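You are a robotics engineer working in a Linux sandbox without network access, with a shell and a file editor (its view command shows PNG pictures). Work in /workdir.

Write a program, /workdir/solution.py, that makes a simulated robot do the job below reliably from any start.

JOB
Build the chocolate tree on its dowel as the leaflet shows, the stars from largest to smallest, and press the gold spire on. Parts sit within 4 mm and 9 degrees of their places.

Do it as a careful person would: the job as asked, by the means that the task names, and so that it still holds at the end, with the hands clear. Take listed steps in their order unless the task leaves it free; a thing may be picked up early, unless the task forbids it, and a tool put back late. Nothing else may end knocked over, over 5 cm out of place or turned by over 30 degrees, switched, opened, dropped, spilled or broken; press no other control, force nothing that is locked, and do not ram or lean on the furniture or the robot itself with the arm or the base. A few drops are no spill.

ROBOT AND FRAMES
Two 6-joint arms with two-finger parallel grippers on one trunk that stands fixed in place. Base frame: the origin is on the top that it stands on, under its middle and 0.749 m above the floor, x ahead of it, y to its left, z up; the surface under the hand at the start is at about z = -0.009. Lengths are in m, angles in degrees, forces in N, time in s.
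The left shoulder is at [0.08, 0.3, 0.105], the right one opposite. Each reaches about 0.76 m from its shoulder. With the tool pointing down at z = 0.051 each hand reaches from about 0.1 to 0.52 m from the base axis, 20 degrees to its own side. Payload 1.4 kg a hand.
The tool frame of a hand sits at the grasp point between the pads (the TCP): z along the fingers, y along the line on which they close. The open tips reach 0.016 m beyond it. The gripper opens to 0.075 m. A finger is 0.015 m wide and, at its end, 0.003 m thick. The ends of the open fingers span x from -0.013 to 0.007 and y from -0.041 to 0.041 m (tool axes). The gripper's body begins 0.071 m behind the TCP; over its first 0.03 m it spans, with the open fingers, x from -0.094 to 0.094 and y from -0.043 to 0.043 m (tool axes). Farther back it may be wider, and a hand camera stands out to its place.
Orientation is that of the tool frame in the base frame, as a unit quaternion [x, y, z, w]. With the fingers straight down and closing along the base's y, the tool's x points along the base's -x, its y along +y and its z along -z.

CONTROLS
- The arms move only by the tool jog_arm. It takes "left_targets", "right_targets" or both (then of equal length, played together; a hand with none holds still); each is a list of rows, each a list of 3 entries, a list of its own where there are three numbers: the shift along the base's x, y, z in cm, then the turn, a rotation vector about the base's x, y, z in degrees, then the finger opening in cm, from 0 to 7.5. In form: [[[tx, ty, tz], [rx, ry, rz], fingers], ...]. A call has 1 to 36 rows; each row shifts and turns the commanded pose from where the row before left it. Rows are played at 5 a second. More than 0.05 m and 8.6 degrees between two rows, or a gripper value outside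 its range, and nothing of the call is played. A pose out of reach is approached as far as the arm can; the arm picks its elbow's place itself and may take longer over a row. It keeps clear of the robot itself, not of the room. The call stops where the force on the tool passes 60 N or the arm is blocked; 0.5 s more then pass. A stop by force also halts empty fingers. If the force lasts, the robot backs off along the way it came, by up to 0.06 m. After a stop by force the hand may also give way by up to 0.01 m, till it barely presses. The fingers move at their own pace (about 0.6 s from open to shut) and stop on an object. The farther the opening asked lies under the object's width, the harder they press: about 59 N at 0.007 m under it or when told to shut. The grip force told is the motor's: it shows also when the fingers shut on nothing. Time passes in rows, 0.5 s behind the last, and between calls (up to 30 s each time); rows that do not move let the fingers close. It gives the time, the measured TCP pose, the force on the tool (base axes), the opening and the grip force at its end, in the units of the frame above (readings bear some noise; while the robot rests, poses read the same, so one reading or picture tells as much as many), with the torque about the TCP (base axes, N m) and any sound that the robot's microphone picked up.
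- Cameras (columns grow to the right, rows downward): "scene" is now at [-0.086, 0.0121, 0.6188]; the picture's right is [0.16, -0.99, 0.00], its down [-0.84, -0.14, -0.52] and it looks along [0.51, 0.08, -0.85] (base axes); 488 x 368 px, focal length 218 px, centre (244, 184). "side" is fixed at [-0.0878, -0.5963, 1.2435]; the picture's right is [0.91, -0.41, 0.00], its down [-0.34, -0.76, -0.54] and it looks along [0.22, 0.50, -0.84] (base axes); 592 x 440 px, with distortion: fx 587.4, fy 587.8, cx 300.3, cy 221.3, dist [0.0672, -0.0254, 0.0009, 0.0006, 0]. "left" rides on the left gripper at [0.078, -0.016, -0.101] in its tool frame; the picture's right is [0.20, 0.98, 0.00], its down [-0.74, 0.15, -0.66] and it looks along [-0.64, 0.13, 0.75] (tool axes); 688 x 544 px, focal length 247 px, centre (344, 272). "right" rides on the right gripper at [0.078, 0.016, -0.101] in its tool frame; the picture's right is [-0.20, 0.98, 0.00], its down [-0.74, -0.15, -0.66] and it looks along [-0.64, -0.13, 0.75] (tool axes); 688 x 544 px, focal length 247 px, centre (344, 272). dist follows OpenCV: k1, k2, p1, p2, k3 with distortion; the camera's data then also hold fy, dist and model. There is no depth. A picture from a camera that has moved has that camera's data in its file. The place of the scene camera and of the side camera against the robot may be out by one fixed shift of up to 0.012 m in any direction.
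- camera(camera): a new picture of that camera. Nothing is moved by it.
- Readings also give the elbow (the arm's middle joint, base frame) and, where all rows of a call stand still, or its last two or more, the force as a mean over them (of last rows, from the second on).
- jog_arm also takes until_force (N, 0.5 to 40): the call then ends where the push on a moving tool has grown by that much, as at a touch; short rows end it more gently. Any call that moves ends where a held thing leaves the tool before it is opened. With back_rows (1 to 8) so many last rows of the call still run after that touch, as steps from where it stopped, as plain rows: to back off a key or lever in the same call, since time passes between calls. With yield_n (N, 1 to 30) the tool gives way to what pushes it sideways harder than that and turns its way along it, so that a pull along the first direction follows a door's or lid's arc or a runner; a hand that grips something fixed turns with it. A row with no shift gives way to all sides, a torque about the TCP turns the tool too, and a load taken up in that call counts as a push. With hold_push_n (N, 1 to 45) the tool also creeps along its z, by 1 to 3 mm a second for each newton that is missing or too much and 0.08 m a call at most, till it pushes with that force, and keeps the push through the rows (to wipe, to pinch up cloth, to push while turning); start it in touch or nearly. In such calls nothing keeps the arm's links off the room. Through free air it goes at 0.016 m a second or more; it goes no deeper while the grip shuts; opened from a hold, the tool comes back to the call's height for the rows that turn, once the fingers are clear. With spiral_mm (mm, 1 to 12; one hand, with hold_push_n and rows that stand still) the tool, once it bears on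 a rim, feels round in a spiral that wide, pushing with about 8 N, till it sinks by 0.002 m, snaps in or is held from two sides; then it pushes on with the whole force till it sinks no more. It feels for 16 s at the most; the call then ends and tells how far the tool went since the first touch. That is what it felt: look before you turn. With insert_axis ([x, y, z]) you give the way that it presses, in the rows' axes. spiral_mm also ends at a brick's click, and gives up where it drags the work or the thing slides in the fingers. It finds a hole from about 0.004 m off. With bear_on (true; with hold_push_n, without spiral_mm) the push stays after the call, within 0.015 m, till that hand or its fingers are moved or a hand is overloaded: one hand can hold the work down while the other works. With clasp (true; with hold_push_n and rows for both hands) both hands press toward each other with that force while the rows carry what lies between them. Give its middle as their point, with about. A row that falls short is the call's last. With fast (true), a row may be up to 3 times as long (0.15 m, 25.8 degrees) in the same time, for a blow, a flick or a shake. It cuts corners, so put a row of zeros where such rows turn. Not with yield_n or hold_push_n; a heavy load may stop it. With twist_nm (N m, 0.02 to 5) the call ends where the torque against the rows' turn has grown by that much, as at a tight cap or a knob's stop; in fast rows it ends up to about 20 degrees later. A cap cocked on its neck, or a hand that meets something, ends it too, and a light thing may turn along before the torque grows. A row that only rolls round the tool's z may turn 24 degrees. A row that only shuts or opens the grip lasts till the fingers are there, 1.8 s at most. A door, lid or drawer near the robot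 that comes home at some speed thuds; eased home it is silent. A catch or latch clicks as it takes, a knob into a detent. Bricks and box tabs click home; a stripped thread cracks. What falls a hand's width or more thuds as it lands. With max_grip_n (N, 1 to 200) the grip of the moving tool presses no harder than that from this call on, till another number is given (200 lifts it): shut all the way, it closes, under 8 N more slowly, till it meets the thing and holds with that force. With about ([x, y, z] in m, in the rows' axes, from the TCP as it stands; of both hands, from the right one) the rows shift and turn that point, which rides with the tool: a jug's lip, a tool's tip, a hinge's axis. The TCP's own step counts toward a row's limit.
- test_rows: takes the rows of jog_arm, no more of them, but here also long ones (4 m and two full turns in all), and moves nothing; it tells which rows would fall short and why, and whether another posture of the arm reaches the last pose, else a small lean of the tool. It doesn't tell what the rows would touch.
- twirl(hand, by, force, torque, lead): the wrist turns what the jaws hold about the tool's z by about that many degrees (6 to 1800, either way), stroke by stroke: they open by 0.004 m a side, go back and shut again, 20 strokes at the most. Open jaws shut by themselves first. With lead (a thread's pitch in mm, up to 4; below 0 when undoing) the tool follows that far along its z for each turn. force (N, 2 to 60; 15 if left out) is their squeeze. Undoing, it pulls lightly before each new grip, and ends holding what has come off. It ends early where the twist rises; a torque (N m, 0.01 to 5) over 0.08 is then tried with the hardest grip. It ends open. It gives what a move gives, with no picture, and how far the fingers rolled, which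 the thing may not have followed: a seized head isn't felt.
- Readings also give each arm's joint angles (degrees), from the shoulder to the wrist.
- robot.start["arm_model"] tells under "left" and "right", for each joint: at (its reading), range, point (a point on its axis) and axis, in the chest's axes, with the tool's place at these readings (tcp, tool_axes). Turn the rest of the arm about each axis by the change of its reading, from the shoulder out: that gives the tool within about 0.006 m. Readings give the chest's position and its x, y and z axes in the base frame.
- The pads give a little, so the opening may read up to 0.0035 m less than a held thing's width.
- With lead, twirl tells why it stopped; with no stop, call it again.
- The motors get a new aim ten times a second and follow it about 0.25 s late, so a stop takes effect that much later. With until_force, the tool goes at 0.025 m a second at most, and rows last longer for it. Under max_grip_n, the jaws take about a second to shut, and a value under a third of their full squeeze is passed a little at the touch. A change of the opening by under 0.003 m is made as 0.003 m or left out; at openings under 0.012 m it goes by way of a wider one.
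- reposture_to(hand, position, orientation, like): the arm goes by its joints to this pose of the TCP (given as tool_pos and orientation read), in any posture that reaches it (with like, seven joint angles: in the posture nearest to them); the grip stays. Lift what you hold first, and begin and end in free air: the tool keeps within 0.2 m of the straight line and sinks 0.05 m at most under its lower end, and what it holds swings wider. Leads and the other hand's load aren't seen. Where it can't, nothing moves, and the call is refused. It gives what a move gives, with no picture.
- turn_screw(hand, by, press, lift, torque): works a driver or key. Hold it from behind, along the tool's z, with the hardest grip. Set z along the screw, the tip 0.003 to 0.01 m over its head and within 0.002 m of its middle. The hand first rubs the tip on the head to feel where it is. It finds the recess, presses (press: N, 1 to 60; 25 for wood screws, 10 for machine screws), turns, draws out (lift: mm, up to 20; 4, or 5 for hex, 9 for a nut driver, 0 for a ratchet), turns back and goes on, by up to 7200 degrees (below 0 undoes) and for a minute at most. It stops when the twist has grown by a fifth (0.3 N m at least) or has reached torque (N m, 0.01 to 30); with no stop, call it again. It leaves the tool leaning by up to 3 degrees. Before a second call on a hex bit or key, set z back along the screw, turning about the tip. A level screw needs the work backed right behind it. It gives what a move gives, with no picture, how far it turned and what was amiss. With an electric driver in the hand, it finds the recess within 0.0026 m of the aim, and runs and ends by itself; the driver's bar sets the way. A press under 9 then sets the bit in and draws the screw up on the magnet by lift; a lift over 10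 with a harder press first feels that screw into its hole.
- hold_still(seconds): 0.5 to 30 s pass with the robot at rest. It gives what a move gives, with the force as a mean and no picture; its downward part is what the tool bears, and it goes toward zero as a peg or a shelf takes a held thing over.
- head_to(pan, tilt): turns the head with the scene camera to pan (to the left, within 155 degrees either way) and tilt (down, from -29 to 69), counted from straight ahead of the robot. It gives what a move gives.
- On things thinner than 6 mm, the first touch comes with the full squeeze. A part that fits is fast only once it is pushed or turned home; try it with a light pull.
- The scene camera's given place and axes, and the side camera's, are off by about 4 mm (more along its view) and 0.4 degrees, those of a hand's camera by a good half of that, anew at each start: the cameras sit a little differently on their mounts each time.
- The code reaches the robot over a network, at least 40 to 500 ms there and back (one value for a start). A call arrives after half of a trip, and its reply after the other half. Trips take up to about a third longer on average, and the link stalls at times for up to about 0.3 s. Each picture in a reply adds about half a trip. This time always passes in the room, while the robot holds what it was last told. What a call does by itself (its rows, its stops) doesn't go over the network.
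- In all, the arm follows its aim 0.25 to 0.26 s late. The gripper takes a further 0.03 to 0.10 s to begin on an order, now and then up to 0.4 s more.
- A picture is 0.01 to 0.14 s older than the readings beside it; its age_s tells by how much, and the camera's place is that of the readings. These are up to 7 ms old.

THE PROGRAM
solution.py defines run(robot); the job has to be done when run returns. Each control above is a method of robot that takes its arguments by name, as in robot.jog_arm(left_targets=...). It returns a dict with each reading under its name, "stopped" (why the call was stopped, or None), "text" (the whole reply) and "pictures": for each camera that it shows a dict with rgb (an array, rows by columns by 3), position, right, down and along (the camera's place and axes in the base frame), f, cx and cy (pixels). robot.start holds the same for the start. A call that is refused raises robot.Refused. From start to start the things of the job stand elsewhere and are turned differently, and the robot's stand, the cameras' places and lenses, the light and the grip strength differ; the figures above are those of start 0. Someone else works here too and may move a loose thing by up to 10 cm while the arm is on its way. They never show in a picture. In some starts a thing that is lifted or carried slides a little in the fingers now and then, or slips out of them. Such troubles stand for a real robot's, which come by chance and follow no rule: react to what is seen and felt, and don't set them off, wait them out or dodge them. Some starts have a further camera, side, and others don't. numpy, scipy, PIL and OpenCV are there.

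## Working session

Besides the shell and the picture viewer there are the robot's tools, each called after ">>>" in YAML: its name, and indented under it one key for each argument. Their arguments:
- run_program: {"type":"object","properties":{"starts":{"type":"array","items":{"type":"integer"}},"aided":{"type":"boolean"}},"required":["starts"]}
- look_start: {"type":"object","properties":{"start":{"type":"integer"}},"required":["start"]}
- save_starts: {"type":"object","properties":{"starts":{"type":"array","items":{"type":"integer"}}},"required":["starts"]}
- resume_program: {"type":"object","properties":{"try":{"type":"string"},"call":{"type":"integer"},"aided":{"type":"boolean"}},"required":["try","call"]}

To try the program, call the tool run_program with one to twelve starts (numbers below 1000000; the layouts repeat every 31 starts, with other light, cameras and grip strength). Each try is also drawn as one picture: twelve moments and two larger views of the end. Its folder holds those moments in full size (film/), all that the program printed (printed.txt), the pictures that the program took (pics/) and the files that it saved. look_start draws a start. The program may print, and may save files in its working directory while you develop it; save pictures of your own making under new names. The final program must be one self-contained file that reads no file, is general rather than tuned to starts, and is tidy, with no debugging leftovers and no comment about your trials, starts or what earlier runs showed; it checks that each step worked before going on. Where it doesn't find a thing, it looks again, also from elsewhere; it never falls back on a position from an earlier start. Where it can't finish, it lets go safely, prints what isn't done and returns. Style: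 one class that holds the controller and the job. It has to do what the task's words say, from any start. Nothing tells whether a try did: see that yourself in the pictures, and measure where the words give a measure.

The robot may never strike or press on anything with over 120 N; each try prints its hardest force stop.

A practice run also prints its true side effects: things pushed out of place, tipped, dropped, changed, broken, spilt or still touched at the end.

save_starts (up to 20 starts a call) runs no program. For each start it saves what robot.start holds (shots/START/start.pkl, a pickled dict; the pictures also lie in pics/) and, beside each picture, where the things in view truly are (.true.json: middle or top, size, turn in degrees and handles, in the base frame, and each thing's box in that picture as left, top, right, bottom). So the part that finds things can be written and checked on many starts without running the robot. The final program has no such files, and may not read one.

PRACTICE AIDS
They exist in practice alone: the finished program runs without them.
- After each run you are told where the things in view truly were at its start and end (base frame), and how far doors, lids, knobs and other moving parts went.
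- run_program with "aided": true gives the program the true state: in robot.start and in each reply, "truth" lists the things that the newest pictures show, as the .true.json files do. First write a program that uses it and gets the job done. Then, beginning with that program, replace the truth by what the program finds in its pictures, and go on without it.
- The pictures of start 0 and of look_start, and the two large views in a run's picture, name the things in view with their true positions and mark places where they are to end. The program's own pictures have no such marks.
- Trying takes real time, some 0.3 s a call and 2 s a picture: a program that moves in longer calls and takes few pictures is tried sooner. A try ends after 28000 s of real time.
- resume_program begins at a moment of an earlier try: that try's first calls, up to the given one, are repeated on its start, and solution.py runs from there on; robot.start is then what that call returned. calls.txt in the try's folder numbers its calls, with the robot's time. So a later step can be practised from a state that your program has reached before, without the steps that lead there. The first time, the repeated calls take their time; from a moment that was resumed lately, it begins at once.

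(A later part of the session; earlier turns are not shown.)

```bash
cd /workdir; cat src/e_job.py
```

```text
    # ------------------------------------------------------------ the steps of the job

    def confirm(self, arm, thing):
        """Looks at a thing from where the arm is; raises if it isn't there."""
        if id(thing) not in self.look(arm).fits:
            if thing.holder is self.table:
                thing.misses += 1
                self.inspect(arm, thing, 2)
            raise RuntimeError(f"the {thing.name} isn't where it was")

    def confirm_tree(self, planned, *viewers):
        """Looks at the tree and gives the views; raises if it isn't seen on the place that was planned with."""
        views = [self.look(arm) for arm in viewers if arm]
        if not any(id(thing) in view.fits for view in views for thing in [self.foot] + self.stack):
            self.foot.misses += 1
        if self.foot.misses or norm(self.dowel(0) - planned) > 15 * MM:
            raise RuntimeError("the tree isn't where it was")
        return views

    def grasp(self, arm, part):
        """Shuts the fingers on a part; tells whether they found it as wide as it is."""
        self.fingers(arm, 0, max_grip_n=GENTLE)
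        for _ in range(4):
            gap = arm.gap
            self.fingers(arm, 0)
            if gap - arm.gap < 0.5 * MM:
                break
        return -8 * MM < arm.gap - grip_width(part.name) < (9 if part.name == "spire" else 3) * MM

    def tighten(self, arm, star):
        """A star juts out and needs a firm grip, which is built up for as long as the chocolate doesn't give."""

        def width():
            return arm.gap + PAD_GIVE * self.reply[arm.name + "_gripper_force"]

        whole, force = width(), GENTLE + 2
        while force < self.firmness * (1 + star.droops / 4):
            self.fingers(arm, 0, max_grip_n=1.07 * force)
            if whole - width() > 0.55 * MM:
                self.fingers(arm, 0, max_grip_n=force)
                star.shape = squashed(star.shape, self.held_pose(star)[1, :3], 1 - width() / whole)
                self.firmness = min(self.firmness, 0.9 * force)
                break
            force *= 1.07
        arm.held_gap = arm.gap

    def take_over(self, arm, part, held):
        """Notes a part as held; the fingers have centred it, and may have turned it if it lay askew."""
        skew = abs(held[1, 2])
        held[1, 3] = 0
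        arm.load, arm.held_gap = part, arm.gap
        self.assign(part, arm, held, [MM, 0.5 * MM, MM, DEG + skew / 3, 1.5 * DEG, DEG + skew / 2])

    def take(self, part, way):
        """Brings the fingers down round a part and shuts them."""
        arm, name = way.arm, part.name

        def goal(lift):
            return self.grip_at(part, self.pose(part), lift, way.heading, way.tilt)

        arm.opening = way.opening
        self.travel(arm, goal(way.hover))
        planned = goal(0)
        self.confirm(arm, part)
        room = self.clearance(arm, self.solve(arm, goal(0))[None], arm.opening, None, [part], False)[0]
        if norm(goal(0)[:3, 3] - planned[:3, 3]) > 15 * MM or room < 0:
            raise RuntimeError(f"things have moved round the {name}")
        above = (25 * MM if name == "spire" else part.shape.height) + 3 * MM
        self.glide(arm, goal(above))
        self.settle(arm, goal(above), MM)
        self.confirm(arm, part)
        self.settle(arm, goal(above))
        self.glide(arm, goal(MM), 8 * MM)
        self.settle(arm, goal(0), 0.8 * MM, tries=3)
        held = inverse(self.tool(arm)) @ self.pose(part)
        if self.tool(arm)[2, 3] > goal(5 * MM)[2, 3] or not self.grasp(arm, part):
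            self.fingers(arm, way.opening)
            self.glide(arm, goal(way.hover))
            self.loosen(part, self.leeway(part) / 2)
            raise self.snag(arm, arm.q, f"got no grip on the {name}")
        self.take_over(arm, part, held)

    def pick(self, part, way):
        """Takes a part up; a star that droops is set straight back, to be taken in a better way."""
        arm, level = way.arm, part.name in STARS and not self.limp(part)
        self.take(part, way)
        if level:
            self.tighten(arm, part)
        tool = self.rise(arm, way.hover)
        if id(part) not in self.look(arm).fits and part.name in STARS:
            part.misses += 2
        if level and not self.well_held(part):
            part.droops += 1
            self.lay(arm, tool)
            raise RuntimeError(f"the {part.name} drooped in the fingers")

    def well_held(self, part):
        """Whether a part in the fingers is still seen, and much as it was taken."""
        slide = self.state[part.error.at]
        return part.misses < 2 and norm(slide[:3]) < 15 * MM and norm(slide[3:]) < 14 * DEG

    def hold(self, part):
        """A part's pose in the fingers; one that has swung is turned back by what it is laid on."""
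        return self.held_pose(part) if self.well_held(part) else part.rest

    def put_down(self, arm, spots=()):
        """Lays the held part on the table, on one of some spots or else on the best that is free."""
        part, known, options = arm.load, {}, []
        for spot in list(spots) + list(self.free_spots(part)[:60]):
            options.append((*self.relay(arm, part, self.hold(part), spot, known), spot))
            cost, heading, spot = min(options, key=lambda option: option[0])
            if cost < (20 if len(options) > 8 or len(options) == len(spots) else 0):
                break
        if cost == np.inf:
            raise RuntimeError(f"no spot is free for the {part.name}")

        def goal(lift):
            return resting_pose(part.name, self.hold(part), spot + (self.level() + lift) * UP, heading)

        descent = [goal(HOVER + 20 * MM * (not self.well_held(part)))]
        if part.name in STARS and not self.well_held(part):
            descent = levelling_arc(goal(0), 1.7 * part.shape.radius)[:-1]
        self.travel(arm, descent[0])
        self.loosen(part, CREEP)
        self.look(arm)
        if not self.roomy(arm, goal(0)):
            raise RuntimeError(f"the spot for the {part.name} isn't free")
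        for tool in descent[1:]:
            self.glide(arm, tool)
        self.lay(arm, goal(0.3 * MM))

    def roomy(self, arm, tool):
        """Whether there is room to open the fingers round their load at a pose."""
        opening = open_width(arm.load.name)
        return self.clearance(arm, self.solve(arm, tool)[None], opening, arm.load, (), False)[0] > 2 * MM

    def lay(self, arm, tool):
        """Lowers the tool to a pose that has its load on the table, and leaves that there."""
        self.glide(arm, moved(tool, 5 * MM * UP))
        self.settle(arm, tool, MM, tries=3)
        part, arm.load = arm.load, None
        rest = at_rest(part.name, self.tool(arm) @ self.hold(part))
        self.assign(part, self.table, rest, looseness(2 * MM, 3 * DEG * has_yaw(part.name, rest)))
        self.fingers(arm, open_width(part.name))
        self.glide(arm, moved(self.tool(arm), 0.6 * HOVER * UP))
        self.confirm(arm, part)

    def offset(self, part):
        """Where a held part's hole is, from the dowel's tip."""
        return self.pose(part)[:3, 3] - self.dowel(DOWEL_TOP)

    def thread(self, arm):
        """Sets the held part on the dowel, lowers it and lets it go; a hanging star comes level on the tip."""
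        part, hanging = arm.load, not self.well_held(arm.load)
        _, first, last = self.threading(arm, part, self.hold(part))
        above = DOWEL_TOP + 4 * MM * (not hanging)
        inside = DOWEL_TOP - (4 if part.name == "spire" else 7) * MM

        def goal(height):
            held = self.hold(part)
            tool = upright_pose(held, self.dowel(height), last, self.due_yaw(part.name))
            twist = np.interp(height, [self.lowest(part, held), inside], [0, first - last])
            return tool @ held @ frame(axes=turn(twist * UP)) @ inverse(held)

        def go(height, tolerance=0.5 * MM, tries=5):
            self.glide(arm, goal(height), 10 * MM, self.hold(part)[:3, 3])
            self.settle(arm, goal(height), tolerance, self.hold(part)[:3, 3], tries)

        def check(*viewers):
            self.confirm_tree(planned, *viewers)
            if not self.well_held(part):
                give_up("has slid in the fingers")

        def give_up(trouble):
            part.misses, part.droops = part.misses + 2, part.droops + 1
            self.glide(arm, moved(self.tool(arm), 1.9 * part.shape.radius * UP))
            raise RuntimeError(f"the {part.name} {trouble}")

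        planned, self.snapped = self.dowel(0), False
        if hanging:
            mate = self.prop_up(arm, goal(above), planned)
        else:
            self.travel(arm, goal(DOWEL_TOP + APPROACH))
            self.loosen(part, self.leeway(part))
            check(arm)
            mate = self.watch(arm)
        for _ in range(4):
            for _ in range(4):
                go(above)
                self.loosen(part, CREEP)
                check(mate, arm)
                if norm(self.offset(part)[:2]) < 1.2 * MM and norm(self.pose(part)[:2, 2]) < 3 * DEG:
                    break
            self.settle(arm, goal(above), 0.5 * MM, self.hold(part)[:3, 3])
            self.glide(arm, goal(inside), 4 * MM)
            if self.entered(part, arm, mate):
                break
            self.loosen(part, self.leeway(part) / 2)
        else:
            give_up("didn't go onto the dowel")
        self.assign(part, arm, self.held_pose(part), CREEP)
        lowest = max(self.seat() + 1.5 * MM, self.lowest(part, self.hold(part)))
        now = DOWEL_TOP + self.offset(part)[2]
        for height in np.linspace(now, lowest, int(max(now - lowest, 0) / (30 * MM)) + 2)[1:]:
            go(height, 1.2 * MM, 2)
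            if DOWEL_TOP + self.offset(part)[2] > height + 5 * MM:
                break
        self.leave_on_dowel(arm)

    def prop_up(self, arm, tool, planned):
        """Lays a hanging star on the dowel's tip, just short of its hole; gives the arm that watches."""
        star, short = arm.load, 9 * MM
        descent = levelling_arc(moved(tool, short * ahead_of(tool)), 0.866 * star.shape.radius - short)
        self.travel(arm, descent[0])
        mate = self.watch(arm)
        self.confirm_tree(planned, mate, arm)
        for tool in descent[1:]:
            self.glide(arm, moved(tool, self.dowel(0) - planned), 8 * MM)
        self.assign(star, arm, star.rest, self.leeway(star))
        self.confirm_tree(planned, mate, arm)
        return mate

    def entered(self, part, *viewers):
        """Whether a held part is seen to have the dowel's tip in its hole; the spire's hole is a tight one."""
        self.loosen(part, 2 * CREEP)
        self.loosen(self.foot, looseness(0.7 * MM, 0, 0, 0))
        seen = [id(part) in self.look(arm).fits for arm in viewers if arm]
        *aside, height = self.offset(part)
        return any(seen) and norm(aside) < 3 * MM and height < (-0.7 if part.name == "spire" else -3.5) * MM

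    def seat_on_dowel(self, part, yaw, doubt):
        """Notes a part as lying on the others on the dowel."""
        loose = part.name == "spire"
        axes = turn((yaw - heading_of(self.pose(self.foot)[:3, 0])) * UP)
        self.assign(part, self.foot, frame((self.seat() + 2 * MM * loose) * UP, axes),
                    looseness(0.3 * MM, doubt, (0.3 + loose) * MM, (0.3 + loose) * DEG))
        self.stack.append(part)

    def leave_on_dowel(self, arm):
        part, arm.load = arm.load, None
        self.seat_on_dowel(part, heading_of(self.pose(part)[:3, 0]), 3 * DEG)
        self.fingers(arm, open_width(part.name))
        self.loosen(self.foot, looseness(1.5 * MM, DEG, 0, 0))
        self.withdraw(arm)
        if id(part) not in self.look(arm).fits:
            self.forget(self.stack.pop())

    def seek(self, part):
        """Looks for a part that was last seen at the dowel: on the tree, and else on the table."""
        for arm in sorted(self.arms.values(), key=lambda a: norm(self.tool(a)[:3, 3] - self.dowel(self.seat()))):
            if arm.opening == 0:
                self.fingers(arm, open_width(part.name))
                self.withdraw(arm)
            self.seat_on_dowel(part, self.due_yaw(part.name) or 0, 10 * DEG)
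            if self.inspect(arm, part):
                self.stray = None
                return
            self.forget(self.stack.pop())
            self.park(arm)
        if not self.search(lambda: part.holder, 5):
            raise RuntimeError(f"the {part.name} is seen neither on the tree nor on the table")

    def askew(self, part):
        due = self.due_yaw(part.name)
        return due is not None and abs(wrap(yaw_of(self.pose(part)) - due, 60 * DEG)) > 5 * DEG

    def true_up(self, star):
        """Takes the topmost star by two tips again and turns it to its yaw."""
        self.park_both()
        ways = self.grips(star, self.pose(star), 0.6 * HOVER)
        if not ways:
            raise RuntimeError(f"the {star.name} can't be reached on the tree")
        way = min(ways, key=lambda w: w.cost + ((w.tilt - 40 * DEG) / (20 * DEG)) ** 2 + self.rng.uniform(0, 0.3))
        self.take(star, way)
        held = self.held_pose(self.stack.pop())
        tool = upright_pose(held, self.dowel(self.seat() + 1.5 * MM), way.heading, self.due_yaw(star.name))
        try:
            self.glide(way.arm, tool, 4 * MM, held[:3, 3])
            self.settle(way.arm, tool, 1.2 * MM, held[:3, 3], 2)
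        finally:
            if way.arm.load:
                self.leave_on_dowel(way.arm)

    def withdraw(self, arm):
        """Takes open fingers away from the tree."""
        self.glide(arm, moved(self.tool(arm), 3 * MM * UP))
        tool = self.tool(arm)
        for back, rise in ((0.06, 0.05), (0.06, 0.02), (0.04, 0.02), (0.02, 0.05)):
            shift = rise * UP - back * ahead_of(tool)
            q = self.solve(arm, moved(tool, shift))
            if joint_room(q) > 2 * DEG and self.clearance(arm, q[None], arm.opening, None, [self.foot])[0] > 3 * MM:
                return self.glide(arm, moved(tool, shift))

    def press(self):
        """Lays the flat of a finger on the spire's tip and bears down, ever harder, until it snaps on."""
        spire = self.stack[-1]
        self.park_both()

        def tip():
            return apply(self.pose(spire), spire.shape.height * UP[None])[0]

        def goal(lift):
            return pressing_pose(tip() + lift * UP, heading)

        planned, (arm, heading) = self.dowel(0), self.pressing(tip())
        self.fingers(arm, 0, max_grip_n=40)
        self.travel(arm, goal(APPROACH))
        self.confirm_tree(planned, arm)
        self.glide(arm, goal(6 * MM), 8 * MM)
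        self.settle(arm, goal(6 * MM), MM, FLAT)
        self.look(arm)
        self.settle(arm, goal(6 * MM), MM, FLAT)
        self.glide(arm, goal(0), 3 * MM)
        rest, lead = arm.aim, press_lead(arm.side, arm.q)
        try:
            for force in np.arange(4, PRESS + 1, 4):
                self.drive(arm, [rest + force * lead] * 2)
                if self.snapped or self.reply[arm.name + "_contact_force"][2] > 52:
                    break
        finally:
            self.drive(arm, arm.aim + np.outer(eased(10), rest - 5 * lead - arm.aim))
            self.glide(arm, goal(APPROACH))
        self.loosen(spire, looseness(0, 0, 2 * MM, DEG))
        self.loosen(self.foot, looseness(1.5 * MM, DEG, 0, 0))
        self.look(arm)

    def next_part(self, name):
        """The part of a kind that lies nearest to the tree, if one is known."""
        parts = [part for part in self.loose() if part.name == name]
        return min(parts, key=lambda t: norm(self.pose(t)[:3, 3] - self.dowel(0)), default=None)

    def add(self, name):
        """One try at getting a part nearer to its place on the tree."""
        arm = next((arm for arm in self.arms.values() if arm.load), None)
        spots = []
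        if arm is None:
            part = self.search(lambda: self.next_part(name))
            if part is None:
                # It may lie on its side or have been taken for another part, so all are made out afresh.
                self.toppled.add(name)
                for other in self.loose():
                    self.forget(other)
                raise RuntimeError(f"the {name} can't be found")
            self.park_both()
            way = self.plan(part)
            arm, spots = way.arm, way.spots
            self.pick(part, way)
        part = arm.load
        fit = (self.well_held(part) or self.limp(part)) and self.threading(arm, part, self.hold(part))[0] < np.inf
        if spots or not fit:
            self.put_down(arm, spots)
        else:
            self.thread(arm)

    def get_bearings(self):
        """Finds the foot, calibrates both arms on it, and finds the parts."""
        self.overview(self.leaflet)
        self.overview(self.foot)
        self.territory.append(self.dowel(0))
        self.park_both()
        for arm in self.arms.values():
            for _ in range(10):
                if len(arm.views) < 6:
                    self.survey(self.survey_options(arm))
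            self.park(arm)
        self.search(lambda: len(self.known()) == len(self.things), 8)

    def attempt(self, step, *arguments):
        """Does a step; tells whether it went without trouble."""
        try:
            step(*arguments)
            return True
        except (RuntimeError, self.robot.Refused) as trouble:
            print(f"Trouble: {trouble}.")
            return False

    def advance(self, tries):
        """One more try at the next step of the job."""
        if self.foot.misses:
            self.park_both()
            self.overview(self.foot)
        if self.stray and self.stray.holder is None:
            return self.seek(self.stray)
        self.stray = None
        if self.stack and tries < 4 and self.askew(self.stack[-1]) and not any(a.load for a in self.arms.values()):
            self.true_up(self.stack[-1])
        elif len(self.stack) < len(ORDER):
            self.add(ORDER[len(self.stack)])
        else:
            self.press()

    def done(self):
        return len(self.stack) == len(ORDER) and self.snapped

    def finish(self):
        """Lays down what is still held, clears the hands and tells what is left to do."""
        for arm in self.arms.values():
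            for _ in range(3):
                if arm.load is not None:
                    self.attempt(self.put_down, arm)
            if len(arm.views):
                self.attempt(self.park, arm)
        if len(self.stack) < len(ORDER):
            print("Not done: these parts aren't on the tree:", ", ".join(ORDER[len(self.stack):]))
        elif not self.snapped:
            print("Not done: the spire is on the dowel, but hasn't snapped home.")

    def run(self):
        if any(self.attempt(self.get_bearings) for _ in range(3)):
            tries = height = 0
            while not self.done() and tries < 12:
                self.attempt(self.advance, tries)
                tries = 0 if len(self.stack) > height else tries + 1
                height = max(height, len(self.stack))
        self.finish()


def run(robot):
    ChocolateTree(robot).run()
```

```bash
cd /workdir; cat src/a_head.py
```

```text
"""Builds the chocolate tree on its dowel and presses the spire on.

One Kalman filter holds the errors of both arms and of the cameras together with the pose of
every thing. It is fed by fitting the outlines of the things to the edges in each picture.
Lengths are in m and angles in radians, unless a name or a comment says otherwise.
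"""
from functools import lru_cache
from itertools import islice, product
from types import SimpleNamespace as Record

import cv2
import numpy as np
from scipy import ndimage
from scipy.sparse.csgraph import dijkstra
from scipy.spatial import ConvexHull
from scipy.spatial.transform import Rotation

MM = 1e-3
DEG = np.pi / 180
UP = np.array([0.0, 0.0, 1.0])

# The parts, as the leaflet orders them. A star is given by the radii of its tips and notches.
STARS = {"star 1": (66, 28.8), "star 2": (58, 26.8), "star 3": (50, 24.8),
         "star 4": (43, 22.8), "star 5": (36, 20.8), "star 6": (29, 18.8)}
ORDER = ["trunk", "star 1", "ring", "star 2", "ring", "star 3", "ring", "star 4", "ring",
         "star 5", "ring", "star 6", "spire"]
FOOT_TOP = 24 * MM
DOWEL_TOP = 206 * MM

# The arms: joint ranges, joint stiffness in N m / rad and the TCP as seen from the wrist.
JOINT_LOW = np.array([-148, -88, 2, -88, 2, -118]) * DEG
JOINT_HIGH = np.array([173, 118, 175, 88, 178, 118]) * DEG
STIFFNESS = np.array([370.0, 370.0, 400.0, 17.0, 17.0, 17.0])
UPPER_ARM, FOREARM, WRIST_LINK, ELBOW_BEND = 0.264, 0.25224, 0.0741, 13.76 * DEG
WRIST_TO_TCP = np.array([0.044, 0.0, 0.1663])
MAX_GAP = 75 * MM
FLAT = np.array([6.3, 7.5, -30]) * MM  # a point on the flat back of a shut finger
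PADS = np.array([1.0, 0.0, 10.0]) * MM  # where the fingers touch a part

# How the job is done.
HOVER = 50 * MM       # over the table, before a part is taken or put down
APPROACH = 25 * MM    # over the dowel, before a part is threaded
DETOUR = 3.0          # the cost of putting a part down on the way to take it anew
CREEP = np.array([0.4 * MM, 0.15 * MM, 0.4 * MM, 0.3 * DEG, 0.8 * DEG, 0.3 * DEG])  # of a part in the fingers
GENTLE = 8            # a grip, in N, that soft chocolate stands
FIRM = 25             # a grip, in N, that holds a star level
PAD_GIVE = 0.055 * MM  # for each newton of grip
PRESS = 76.0          # the hardest push that is asked of an arm, in N; it gives about 0.7 of it


# ---------------------------------------------------------------- poses

def vec(x, y, z):
    return np.stack(np.broadcast_arrays(x, y, z), -1).astype(float)


def norm(v):
    return np.linalg.norm(v, axis=-1)


def frame(place=(0, 0, 0), axes=np.eye(3)):
    """Homogeneous poses; like all helpers here it takes one item or a batch."""
    place = np.asarray(place, float)
    pose = np.zeros(np.broadcast_shapes(place.shape[:-1], axes.shape[:-2]) + (4, 4))
    pose[..., :3, :3], pose[..., :3, 3], pose[..., 3, 3] = axes, place, 1
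    return pose


def turn(v):
    return Rotation.from_rotvec(np.reshape(v, (-1, 3))).as_matrix().reshape(np.shape(v) + (3,))


def turn_vector(axes):
    return Rotation.from_matrix(axes.reshape(-1, 3, 3)).as_rotvec().reshape(axes.shape[:-1])


def to_pose(step):
    return frame(step[..., :3], turn(step[..., 3:]))


def to_step(pose):
    return np.concatenate([pose[..., :3, 3], turn_vector(pose[..., :3, :3])], -1)


def inverse(pose):
    return np.linalg.inv(pose)


def apply(pose, points):
    return points @ np.swapaxes(pose[..., :3, :3], -1, -2) + pose[..., None, :3, 3]


def moved(pose, by):
    return frame(pose[..., :3, 3] + by, pose[..., :3, :3])


def bearing(heading):
    return vec(np.cos(heading), np.sin(heading), 0)


def heading_of(v):
    return np.arctan2(v[..., 1], v[..., 0])


def wrap(angle, period=2 * np.pi):
    return (angle + period / 2) % period - period / 2


def attitude(heading, tilt):
    """Tool axes with a level grip line; tilt 0 points down, 90 degrees along the heading."""
    ahead, tilt = bearing(heading), np.asarray(tilt, float)[..., None]
    z = np.sin(tilt) * ahead - np.cos(tilt) * UP
    x = -np.cos(tilt) * ahead - np.sin(tilt) * UP
    return np.stack([x, np.cross(z, x), z], -1)


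# ---------------------------------------------------------------- arm kinematics

def arm_base(side):
    return np.array([0.06, 0.3 * side, 0.105])


def arm_chain(side, q):
    """Points on the six joint axes, the axes and the tool pose; side is 1 on the left."""
    out = bearing(-side * q[..., 0])
    across = np.cross(UP, out)

    def link(pitch):
        return np.sin(pitch)[..., None] * out + np.cos(pitch)[..., None] * UP

    pitch = q[..., 1:4].sum(-1)
    swing, roll = side * (q[..., 4:5] - np.pi / 2), -side * q[..., 5:6]
    shoulder = arm_base(side) + 0.02 * out
    elbow = shoulder + UPPER_ARM * link(q[..., 1])
    forearm = elbow + FOREARM * link(q[..., 1] + q[..., 2] - ELBOW_BEND)
    wrist = forearm + WRIST_LINK * link(pitch)
    z = np.cos(swing) * link(pitch) + np.sin(swing) * across
    hinge = link(pitch + np.pi / 2)
    x = np.cos(roll) * hinge + np.sin(roll) * np.cross(z, hinge)
    axes = np.stack([x, np.cross(z, x), z], -1)
    points = np.stack([shoulder - 0.02 * out, shoulder, elbow, forearm, wrist, wrist], -2)
    spins = np.stack([0 * out - side * UP, across, across, across, side * hinge, -side * z], -2)
    return points, spins, frame(wrist + axes @ WRIST_TO_TCP, axes)


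def arm_joints(side, tool):
    """Joint angles for tool poses; a pose too far away gives a straight elbow, out of range."""
    wrist = tool[..., :3, 3] - tool[..., :3, :3] @ WRIST_TO_TCP - arm_base(side)
    heading = heading_of(wrist)
    out, x, z = bearing(heading), tool[..., :3, 0], tool[..., :3, 2]
    pitch = np.arctan2((z * out).sum(-1), z[..., 2]) % (2 * np.pi)
    r = norm(wrist[..., :2]) - 0.02 - WRIST_LINK * np.sin(pitch)
    h = wrist[..., 2] - WRIST_LINK * np.cos(pitch)
    cosine = (r * r + h * h - UPPER_ARM ** 2 - FOREARM ** 2) / (2 * UPPER_ARM * FOREARM)
    bend = np.arccos(np.clip(cosine, -1, 1))
    lift = np.arctan2(r, h) - np.arctan2(FOREARM * np.sin(bend), UPPER_ARM + FOREARM * np.cos(bend))
    swing = np.arcsin(np.clip((z * np.cross(UP, out)).sum(-1), -1, 1))
    hinge = np.cos(pitch)[..., None] * out - np.sin(pitch)[..., None] * UP
    roll = np.arctan2((x * np.cross(z, hinge)).sum(-1), (x * hinge).sum(-1))
    return np.stack([-side * heading, lift, bend + ELBOW_BEND, pitch - lift - bend - ELBOW_BEND,
                     np.pi / 2 + side * swing, -side * roll], -1)


def joint_room(q):
    """How far joint angles are from the ends of their ranges and from a stretched elbow."""
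    return np.minimum(np.minimum(q - JOINT_LOW, JOINT_HIGH - q).min(-1),
                      (q[..., 2] - ELBOW_BEND - 12 * DEG) / 2)


def joint_distance(a, b):
    """About how far the hand moves from one set of joint angles to another."""
    return norm((a - b) * [0.4, 0.4, 0.3, 0.22, 0.16, 0.1])


def press_lead(side, q):
    """How far the joints' aims must lead their angles for a finger's flat to push down with 1 N."""
    points, spins, tool = arm_chain(side, q)
    return (np.cross(apply(tool, FLAT[None]) - points, -UP) * spins).sum(-1) / STIFFNESS


def base_distance(places):
    return np.min([norm((places - arm_base(side))[..., :2]) for side in (1, -1)], 0)


def prospect(places):
    """From 0 to 1: how well places on the table lie in the arms' reach, and so may hold a part."""
    margins = np.array([0.76 - base_distance(places), 0.7 - abs(places[..., 1]), 3 * places[..., 0] + 0.12])
    return np.clip(margins / 0.17, 0, 1).prod(0)


def weight_torques(side, q):
    points, spins, tool = arm_chain(side, q)
    middles = (points[..., 1:5, :] + points[..., 2:, :]) / 2
    hand = apply(tool, np.array([[-0.035, 0.0, -0.085]]))
    masses = np.concatenate([middles[..., :1, :], middles, hand], -2)
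    weights = 9.81 * np.triu(np.tile([0, 1.2, 1.2, 0.4, 0.35, 0.8], (6, 1)))
    levers = weights @ masses - weights.sum(1)[:, None] * points
    return (np.cross(levers, -UP) * spins).sum(-1)


# ---------------------------------------------------------------- shapes

def convex(points):
    points = np.reshape(points, (-1, 3))
    planes = np.unique(ConvexHull(points).equations.round(6), axis=0)
    centre = (points.min(0) + points.max(0)) / 2
    return Record(planes=planes, centre=centre, radius=norm(points - centre).max())


def box(xs, ys, zs):
    return convex(np.array([(x, y, z) for x in xs for y in ys for z in zs]) * MM)


def solid(edges, pieces, flanks=None, shine=0.0):
    """A shape; shine is the share of its outline that reflections are expected to spoil."""
    edges = np.vstack(edges)
    return Record(edges=edges, pieces=pieces, flanks=flanks, shine=shine,
                  radius=norm(edges[:, :2]).max(), height=edges[:, 2].max())


def edge_line(a, b, face, other, spacing, sharp=True):
    """Samples of a straight edge: place, run, the normals of its two faces, and sharpness."""
    count = max(1, round(norm(b - a) / spacing))
    places = a + np.outer((np.arange(count) + 0.5) / count, b - a)
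    return np.c_[places, np.tile(np.r_[(b - a) / count, face, other, sharp], (count, 1))]


def lathe(profile, cuts, shine=0.0, spacing=0.7 * MM):
    """A turned shape from (radius, height) corners in mm; cuts part it into convex pieces."""
    profile = np.array(profile, float) * MM
    runs = np.diff(profile, axis=0)
    normals = runs[:, ::-1] * [1, -1] / norm(runs)[:, None]
    edges = []
    for (r, z), a, b in zip(profile[1:], normals, normals[1:]):
        count = int(np.clip(2 * np.pi * r / spacing, 8, 240))
        out = bearing(np.arange(count) * 2 * np.pi / count)
        edges.append(np.c_[r * out + z * UP, np.cross(UP, out) * 2 * np.pi * r / count,
                           a[0] * out + a[1] * UP, b[0] * out + b[1] * UP,
                           np.full(count, a @ b < 0.6)])
    flanks = [edge_line(vec(a[0], 0, a[1]), vec(b[0], 0, b[1]), vec(n[0], 0, n[1]), UP, spacing)
              for a, b, n in zip(profile, profile[1:], normals) if n[0] > 0.1]
    around = bearing(np.arange(16) * np.pi / 8)
    pieces = [convex([r * around + z * UP for r, z in profile[a:b + 1]]) for a, b in cuts]
    return solid(edges, pieces, np.vstack(flanks), shine)


def bead(radius, height):
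    return lathe([(4.5, 1), (4.5, 0), (radius, 0), (radius, height), (4.5, height), (4.5, height - 1)],
                 [(2, 3)])


def star(tip, notch):
    point = np.array([[tip, -2.3, 0], [tip, 2.3, 0], [notch * 0.866, notch * 0.5, 0]]) * MM
    corners = np.vstack([point @ turn(UP * k * np.pi / 3).T for k in range(6)])
    nexts = np.roll(corners, -1, 0)
    faces = np.cross(nexts - corners, UP) / norm(nexts - corners)[:, None]
    top = 12 * MM * UP
    edges = [bead(14, 12).edges]
    edges[0] = edges[0][norm(edges[0][:, :2]) < 5 * MM]
    for lift, flat in ((0 * top, -UP), (top, UP)):
        edges += [edge_line(a + lift, b + lift, n, flat, MM) for a, b, n in zip(corners, nexts, faces)]
    edges += [edge_line(a, a + top, n, m, MM, False)
              for a, n, m in zip(corners, faces, np.roll(faces, 1, 0))]
    bars = [corners[(np.array([-1, 0, 1, 2, 8, 9, 10, 11]) + 3 * k) % 18] for k in range(3)]
    return solid(edges, [convex([bar, bar + top]) for bar in bars])


def squashed(shape, across, share):
    """A flat shape that has lost a share of its width across a direction."""
    scale = np.eye(3) - share * np.outer(across, across)
    pieces = [Record(planes=np.c_[p.planes[:, :3] @ inverse(scale), p.planes[:, 3]], centre=p.centre, radius=p.radius)
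              for p in shape.pieces]
    return solid([np.c_[shape.edges[:, :3] @ scale, shape.edges[:, 3:6] @ scale, shape.edges[:, 6:]]], pieces)


def leaflet(lean=27 * DEG):
    """A leaning A3 card with its boldest print; it looks along -y from the middle of its lower edge."""
    rise, face = vec(0, np.sin(lean), np.cos(lean)), vec(0, -np.cos(lean), np.sin(lean))
    strokes = [[(-210, 297), (210, 297), (210, 0), (-210, 0), (-210, 297)],
               [(-20, 14), (2, 80), (24, 14), (-20, 14)], [(-190, 184), (200, 184)], [(-190, 97), (60, 97)],
               (136, 46) + 34 * bearing(np.linspace(0, 2 * np.pi, 17))[:, :2]]
    strokes = [np.array([vec(u, 0, 0) + h * rise for u, h in stroke]) * MM for stroke in strokes]
    edges = [edge_line(a, b, face, face, 4 * MM) for line in strokes for a, b in zip(line, line[1:])]
    body = convex(np.r_[strokes[0], vec([-0.21, 0.21], 0.195, 0)])
    return solid(edges, [body])


@lru_cache(64)
def gripper(gap_mm):
    """The fingers' outline as the hand camera sees it, the hand's solids, and balls that fill it."""
    rim = np.array([(6.3, 19.3, -40.7), (6.2, 7.6, -12.5), (6.3, 2.7, 14.8), (5.8, 0.1, 14.2),
                    (-4.4, 0, 14.4), (-17.3, 0.1, 0.3), (-53.3, 2.6, -39.2)])
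    sections = [(14.8, -4.5, 2.7), (-12.5, -29, 7.6), (-41, -55, 19.5), (-71, -90, 26)]
    finger = ([(x, 1.2, 13, 2.5) for x in (-3, 4)] + [(x, 2, 6, 3) for x in (-9, -3, 3.5)]
              + [(x, 3, -3, 4.5) for x in (-16, -7, 2)] + [(x, 4, -14, 6.5) for x in (-24, -12, 0)]
              + [(x, 6, -27, 9) for x in (-34, -18, -2)] + [(x, 9, -42, 12) for x in (-46, -25, -4)]
              + [(x, 11, -58, 14) for x in (-60, -32, -6)])
    balls = [(x, y, -86, 19) for x in (-78, -44, -10) for y in (-32, 0, 32)]
    balls += [(-44, 0, -115, 34), (-44, 0, -145, 36), (5, 0, -115, 22), (45, 0, -115, 22)]
    balls += [(x, y, z, 13) for x, z in ((83, -106), (91, -115)) for y in (-26, -9, 9, 26)]
    pieces = [box((-94, 8), (-50, 50), (-105, -66)), box((-76, -12), (-32, 32), (-200, -100))]
    edges, facing = [], vec(0.6, 0, -0.8)
    for side in (1, -1):
        def place(points):
            return (np.array(points, float) + [0, gap_mm / 2, 0]) * [1, side, 1] * MM

        edges += [edge_line(a, b, facing, facing, MM) for a, b in zip(place(rim), place(rim)[1:])]
        rings = [place([(x, y, z) for x in (back, 6.3) for y in (0, thick)]) for z, back, thick in sections]
        pieces += [convex(pair) for pair in zip(rings, rings[1:])]
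        balls += [(x, side * (y + gap_mm / 2), z, r) for x, y, z, r in finger]
    return Record(edges=edges, pieces=pieces, balls=np.array(balls) * MM)


SHAPES = {name: star(*radii) for name, radii in STARS.items()}
SHAPES["trunk"] = bead(18.8, 26)
SHAPES["ring"] = bead(14, 14)
SHAPES["leaflet"] = leaflet()
SHAPES["foot"] = lathe([(1, 0), (75, 0), (75, 21), (72, 24), (4, 24), (4, 203), (2.5, 206), (0.1, 206)],
                       [(1, 3), (4, 6)])
SHAPES["spire"] = lathe([(5.2, 1), (5.2, 0), (11.9, 0), (11.9, 18.8), (9, 21), (9, 24), (11, 26.4), (12.3, 29.2),
                         (13, 32.2), (12.8, 35.3), (12, 38.3), (10.5, 41), (8.4, 43.2), (5.8, 44.9), (1.4, 68),
                         (0.1, 68)], [(2, 4), (5, 13), (13, 14)], shine=0.15)


def shape_edges(shape, eye):
    """The edges of a shape that face an eye: places, runs, and the outward side of silhouettes."""
    place, run, a, b = (shape.edges[:, i:i + 3] for i in (0, 3, 6, 9))
    front_a, front_b = (((eye - place) * n).sum(1) > 0 for n in (a, b))
< truncated lines 329-339 >
...:, :3], found[:, 3:6], found[:, 6:]


def passes_within(points, eye, centres, radii):
    """For each point and ball, whether the ray from the point to the eye meets the ball."""
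    rays, centres = points - eye, centres - eye
    along, length = rays @ centres.T, (rays * rays).sum(1)[:, None]
    t = np.clip(along / length, 0, 1)
    return (centres * centres).sum(1) - 2 * t * along + t * t * length < radii ** 2


def screened(pieces, points, eye, grow):
    """Whether convex pieces, grown by a margin, stand between points and the eye."""
    near = passes_within(points, eye, np.array([p.centre for p in pieces]),
                         np.array([p.radius + 2 * grow for p in pieces]))
    hit = np.zeros(len(points), bool)
    for k in np.flatnonzero(near.any(0)):
        normals, offsets = pieces[k].planes[:, :3], pieces[k].planes[:, 3] - grow
        a, b = points[near[:, k]] @ normals.T + offsets, normals @ eye + offsets
        t = a / (a - b + 1e-12)
        enter = np.where(a > 0, np.where(b > 0, 2, t), 0).max(1)
        hit[near[:, k]] |= enter < np.where(b > 0, t, 1).min(1)
    return hit


# ---------------------------------------------------------------- pictures

def picture_pose(picture):
    axes = np.c_[picture["right"], picture["down"], picture["along"]]
    return frame(picture["position"], Rotation.from_matrix(axes).as_matrix())


def pixels(view, points):
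    return points[..., :2] / np.maximum(points[..., 2:], MM) * view.focal + view.centre


def in_picture(view, uv, border=3):
    return ((uv > border) & (uv < view.size - 1 - border)).all(-1)


def sample(image, uv):
    uv = np.asarray(uv, np.float32)
    return cv2.remap(image, uv[..., 0], uv[..., 1], cv2.INTER_LINEAR)


def edge_field(image, full):
    """The doubled direction of the colour gradient, of unit length from a contrast of full on."""
    gx, gy = cv2.Sobel(image, -1, 1, 0, scale=0.125), cv2.Sobel(image, -1, 0, 1, scale=0.125)
    xx, xy, yy = (gx * gx).sum(2), (gx * gy).sum(2), (gy * gy).sum(2)
    power = xx + yy + 1e-6
    return np.dstack([xx - yy, 2 * xy]) * (np.minimum(np.sqrt(power) / full, 1) / power)[..., None]


def agreement(field, uv, normals):
    """From -1 to 1: how well the picture's edges at uv run across the normals."""
    doubled = np.c_[normals[:, 0] ** 2 - normals[:, 1] ** 2, 2 * normals[:, 0] * normals[:, 1]]
    return (sample(field, uv) * doubled).sum(-1)


def nearest_edges(view, uv, normals, reach):
    """Along each normal, the way to the best edge, its contrast, and +1 if it gets brighter."""
    ts = np.arange(-reach - 1, reach + 1.01, 0.5)
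    line = uv[:, None] + normals[:, None] * ts[:, None]
    beside = (normals[:, ::-1] * [1, -1])[:, None]
    colours = sum(sample(view.image, line + k * beside) for k in (-0.8, 0, 0.8)) / 3
    change = colours[:, 2:] - colours[:, :-2]
    slope, ts = norm(change), ts[1:-1]
    peak = (slope[:, 1:-1] >= slope[:, 2:]) & (slope[:, 1:-1] > slope[:, :-2])
    merit = peak * np.sqrt(slope[:, 1:-1]) * np.exp(-0.8 * (ts[1:-1] / reach) ** 2)
    i, j = np.arange(len(uv)), merit.argmax(1) + 1
    a, b, c = slope[i, j - 1], slope[i, j], slope[i, j + 1]
    way = ts[j] + 0.25 * np.clip((a - c) / np.minimum(a - 2 * b + c, -1e-6), -2, 2)
    return way, b * (merit.max(1) > 0), np.tanh(change[i, j].sum(-1) / 60)


def trace(view, shape, pose, hidden=None, spacing=2.5):
    """The visible outline of a shape posed in the camera's frame, a sample every few pixels."""
    eye = inverse(pose)[:3, 3]
    place, run, outward = shape_edges(shape, eye)
    seen = apply(pose, place)
    uv = pixels(view, seen)
    along = pixels(view, apply(pose, place + run)) - uv
    length = norm(along) * (in_picture(view, uv) & (seen[:, 2] > 0.02))
    spacing = max(spacing, length.sum() * spacing / 1000)
    keep = np.flatnonzero(np.diff(np.floor(np.cumsum(length) / spacing), prepend=0) > 0)
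    if shape.pieces:
        keep = keep[~screened(shape.pieces, place[keep], eye, -0.25 * MM)]
    total = len(keep)
    if hidden and total:
        keep = keep[~hidden(seen[keep])]
    place, seen = place[keep], seen[keep]
    normals = along[keep, ::-1] * [1, -1] / length[keep, None]
    pull = np.c_[normals, -(normals * seen[:, :2]).sum(1) / seen[:, 2]] * view.focal / seen[:, 2:]
    pull = pull @ pose[:3, :3]
    outward = np.sign((pull * outward[keep]).sum(1))
    weight = np.where(outward == 0, 0.4, np.where(place[:, 2] < 1e-6, 0.6, 1.0))
    return Record(place=place, uv=uv[keep], normals=normals, outward=outward, weight=weight,
                  slopes=np.c_[pull, np.cross(place, pull)], shown=len(keep) / max(total, 1))


def sweep(view, outline, pose, spread, rng, most=8000):
    """The step from a pose, within its spread, that lays an outline best on the picture's edges."""
    values, vectors = np.linalg.eigh(spread)
    root = vectors * np.sqrt(np.maximum(values, 0))
    _, sizes, ways = np.linalg.svd(outline.slopes @ root / len(outline.uv) ** 0.5, full_matrices=False)
    ways, sizes = ways[sizes > 0.5] @ root.T, sizes[sizes > 0.5]
    if not len(sizes):
        return np.zeros(6)
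    some = slice(None, None, len(outline.uv) // 70 + 1)
    weight = outline.weight[some] / outline.weight[some].sum()
    count = int(min(most, np.prod(1 + 4 * sizes)))
    tries = rng.uniform(-3.3, 3.3, (count, len(sizes)))
    tries[0] = 0
    for field, scatter in ((view.wide_field, 2.0), (view.field, 0.8), (view.field, None)):
        uv = pixels(view, apply(pose @ to_pose(tries @ ways), outline.place[some]))
        score = agreement(field, uv, outline.normals[some]) @ weight - 0.006 * (tries ** 2).sum(1)
        best = tries[np.argsort(-score)[:max(4, count // 100)]]
        if scatter:
            near = np.repeat(best, 15, 0)
            tries = np.vstack([best, near + rng.normal(size=near.shape) * np.minimum(scatter / sizes, 0.7)])
    return best[0] @ ways


def fit_outline(view, shape, pose, spread, step, hidden=None):
    """Refines a step from a pose on the edges; gives what they tell of it, and how well they fit."""
    for reach in (3.5, 2.5, 2.0, 1.5):
        outline = trace(view, shape, pose @ to_pose(step), hidden)
        if len(outline.uv) < 8:
            return None
        way, contrast, brighter = nearest_edges(view, outline.uv, outline.normals, reach)
        found = outline.uv + outline.normals * way[:, None]
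        clean = np.clip(agreement(view.fine_field, found[None], outline.normals)[0] / 0.7, 0, 1)
        # Light blooms into the dark. What is left of such errors is shared by all the edges.
        way = way + 0.22 * brighter + 0.1 * outline.outward
        shared = np.c_[0.12 * outline.normals, 0.15 * outline.outward, 0.2 * brighter]
        slopes, target, miss = np.c_[outline.slopes, shared], way + outline.slopes @ step, way
        for scale in (0.8 * reach, 0.5 * reach, 0.4 * reach):
            weight = outline.weight * clean * np.minimum(contrast / 10, 1) / (1 + (miss / scale) ** 2) ** 2
            weighted = slopes.T * weight / 0.5 ** 2
            both, pulls = weighted @ slopes, weighted @ target
            loose = np.linalg.inv(both[6:, 6:] + np.eye(4))
            info = both[:6, :6] - both[:6, 6:] @ loose @ both[6:, :6]
            pull = pulls[:6] - both[:6, 6:] @ loose @ pulls[6:]
            lever = np.linalg.solve(np.eye(6) + info @ spread, pull)
            step = spread @ lever
            miss = target - slopes @ np.r_[step, loose @ (pulls[6:] - both[6:, :6] @ step)]
    quality = np.average(clean * (contrast > 0) * np.exp(-(miss / 0.9) ** 4), weights=outline.weight ** 1.5)
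    return Record(step=step, info=info, pull=pull, surprise=lever @ step, quality=quality + shape.shine,
                  outline=outline, miss=miss, weight=weight)


def rank_poses(view, shape, poses, eye):
    """How well a shape, seen as from an eye in its frame, lies on a picture's edges at many poses."""
    place, run, _ = shape_edges(shape, eye)
    length = np.cumsum(norm(run) * ~screened(shape.pieces, place, eye, -0.25 * MM))
    some = np.searchsorted(length, (np.arange(100) + 0.5) / 100 * length[-1])
    scores = []
    for batch in np.array_split(poses, len(poses) // 4000 + 1):
        uv = pixels(view, apply(batch, place[some]))
        u, v = np.moveaxis(pixels(view, apply(batch, place[some] + run[some])) - uv, -1, 0)
        doubled = np.stack([v * v - u * u, -2 * u * v], -1) / (u * u + v * v + 1e-9)[..., None]
        scores.append((sample(view.wide_field, uv) * doubled).sum(-1).mean(-1))
    return np.concatenate(scores)


def tint_map(view, uv, valid):
    """For a grid on the table: how much lighter, redder and yellower each cell is than the top."""
    logs = np.log(sample(view.image, uv) + 8)
    sparse, known = logs[::8, ::8], valid[::8, ::8]
    sparse = np.where(known[..., None], sparse, np.median(sparse[known], 0))
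    plain = cv2.resize(ndimage.median_filter(sparse, (15, 15, 1)), valid.shape[::-1])
    r, g, b = np.moveaxis(logs - plain, -1, 0)
    return np.dstack([(r + g + b) / 3, r - g, g - b])


def blobs(tint, valid):
    """The middles (row, column) and inner radii, in cells, of patches that aren't bare table."""
    light, red, yellow = np.moveaxis(cv2.GaussianBlur(tint, (0, 0), 1.0), -1, 0)
    warm = red + yellow
    found = []
    for mask in (yellow - red > 0.3, (light < -0.3) | (warm > 0.2), (warm > 0.07) & (light > -0.2),
                 (light > 0.13) & (warm > 0.02)):
        mask = cv2.morphologyEx((mask & valid).astype(np.uint8), cv2.MORPH_CLOSE, np.ones((3, 3)))
        mask = ndimage.binary_fill_holes(mask).astype(np.uint8)
        depth = cv2.GaussianBlur(cv2.distanceTransform(mask, cv2.DIST_L2, 5), (0, 0), 1.0)
        peaks = np.argwhere((depth > 2.8) & (depth >= ndimage.maximum_filter(depth, 9)) & valid)
        for cell in sorted(map(tuple, peaks), key=lambda c: -depth[c]):
            if all(np.hypot(*np.subtract(cell, c)) > max(4, r) for c, r in found):
                found.append((cell, depth[cell]))
    return found


# ---------------------------------------------------------------- grips

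def lying(name, place, yaw, sideways):
    """The pose of a part on the table, upright or on its side, by the place under its middle."""
    axes, shape = turn(yaw * UP), SHAPES[name]
    if not sideways:
        return frame(place, axes)
    axes = axes @ turn(vec(0, 88 if name == "spire" else 90, 0) * DEG)
    return frame(place + shape.radius * UP - shape.height / 2 * axes[:, 2], axes)


def middle(name, pose):
    return apply(pose, UP[None] * SHAPES[name].height / 2)[..., 0, :]


def on_side(pose):
    return abs(pose[2, 2]) < 0.7


def has_yaw(name, pose):
    return name in STARS or on_side(pose)


def yaw_of(pose):
    return heading_of(pose[:3, 2 if on_side(pose) else 0])


def at_rest(name, pose):
    """The pose on the table that a part sinks to from a pose close to it."""
    return lying(name, middle(name, pose) * [1, 1, 0], yaw_of(pose), on_side(pose))


def grip_width(name):
    """A star is held by two neighbouring tips, so that the hand stays clear of the dowel."""
    if name in STARS:
        return (STARS[name][0] + 4) * MM
    return 23.8 * MM if name == "spire" else 2 * SHAPES[name].radius


def open_width(name):
    return min(grip_width(name) + 12 * MM, MAX_GAP)


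def grip_headings(name, pose):
    if name in STARS:
        return yaw_of(pose) + np.arange(30, 360, 60) * DEG
    if on_side(pose):
        skews = np.linspace(-45, 45, 9) if name == "spire" else [-12, 0, 12]
        return yaw_of(pose) + np.add.outer([0, 180], skews).ravel() * DEG
    return np.arange(0, 360, 15) * DEG


def grip_pose(name, pose, floor, heading, tilt):
    """The tool pose that takes a thing with the fingertips just above the floor it lies on."""
    centre, lead = pose[:3, 3], PADS[2] * np.sin(tilt) - PADS[0] * np.cos(tilt)
    if name in STARS:
        lead = lead + (0.866 * STARS[name][0] - 0.7) * MM
        heading = heading + wrap(yaw_of(pose) + 30 * DEG - heading, 60 * DEG)
    elif on_side(pose):
        skew = wrap(yaw_of(pose) - heading, np.pi)
        heading = heading + skew * (abs(skew) < 8 * DEG)
        if name == "spire":
            centre = centre + 10 * MM * pose[:3, 2]
        else:
            centre, floor = middle(name, pose), floor + SHAPES[name].radius - 9 * MM
    height = floor + (7 * abs(np.sin(tilt)) + 16 * np.cos(tilt) + (0.3 if name in STARS else 1.5)) * MM
    place = centre * [1, 1, 0] - np.expand_dims(lead, -1) * bearing(heading) + np.multiply.outer(height, UP)
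    return frame(place, attitude(heading, tilt))


def ahead_of(tool):
    """The level direction in which a tool's fingers lean."""
    return np.cross(tool[..., :3, 1], UP)


def upright_tilt(held):
    """The tilt of the tool at which a held part stands upright."""
    return np.arctan2(-held[0, 2], -held[2, 2])


def upright_pose(held, place, heading, yaw=None):
    """The tool pose that stands a held part upright on a place, a star at a yaw if one is given."""
    axes = attitude(heading, upright_tilt(held))
    axes = turn(np.cross(axes @ held[:3, 2], UP)) @ axes
    if yaw is not None:
        axes = turn(np.multiply.outer(wrap(yaw - heading_of(axes @ held[:3, 0]), 60 * DEG), UP)) @ axes
    return frame(place - axes @ held[:3, 3], axes)


def resting_pose(name, held, spot, heading):
    """The tool pose that lays a held part on a spot of the table, with the hand camera clear of that."""
    tilt = upright_tilt(held)
    if name != "spire" and -50 * DEG < tilt < 68 * DEG:
        steeper = frame(PADS, turn(vec(0, max(tilt - 50 * DEG, 0), 0))) @ frame(-PADS)
        return upright_pose(held, spot, heading) @ steeper
    x, _, z = held[:3, 2]
    axes = attitude(heading, np.arctan(-z / x) - np.sign(x) * 2 * DEG)
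    return frame(spot + SHAPES[name].radius * UP - axes @ middle(name, held), axes)


def levelling_arc(tool, reach):
    """Tool poses down to a given one that lay a hanging star level on a support some way ahead of the pads."""
    lever = 7 * MM * UP - reach * ahead_of(tool)
    shifts = turn(np.outer(np.arange(90, -1, -15) * DEG, tool[:3, 1])) @ lever - lever
    return moved(tool, np.vstack([shifts[0] + 20 * MM * UP + 40 * MM * ahead_of(tool), shifts]))


def headroom(held):
    """How much dowel may stand above a held part's underside before it meets the gripper's body."""
    (x, _, z), (sine, _, cosine) = held[:3, 3], -held[:3, 2]
    way = (z + 66 * MM) / max(cosine, 0.01)
    passes = (x - way * sine + 94 * MM) * cosine < -6 * MM
    return DOWEL_TOP if passes or cosine < 0.1 else way - 4 * MM * abs(sine) / cosine


def pressing_pose(place, heading):
    """The tool pose that has the flat of a finger level on a place."""
    axes = attitude(heading, 90 * DEG)
    return frame(place - axes @ FLAT, axes)


def eased(count):
    return (1 - np.cos(np.arange(1, count + 1) * np.pi / count)) / 2


def looseness(shift, yaw, lift=0.2 * MM, tilt=0.2 * DEG):
    return np.array([shift, shift, lift, tilt, tilt, yaw])
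```

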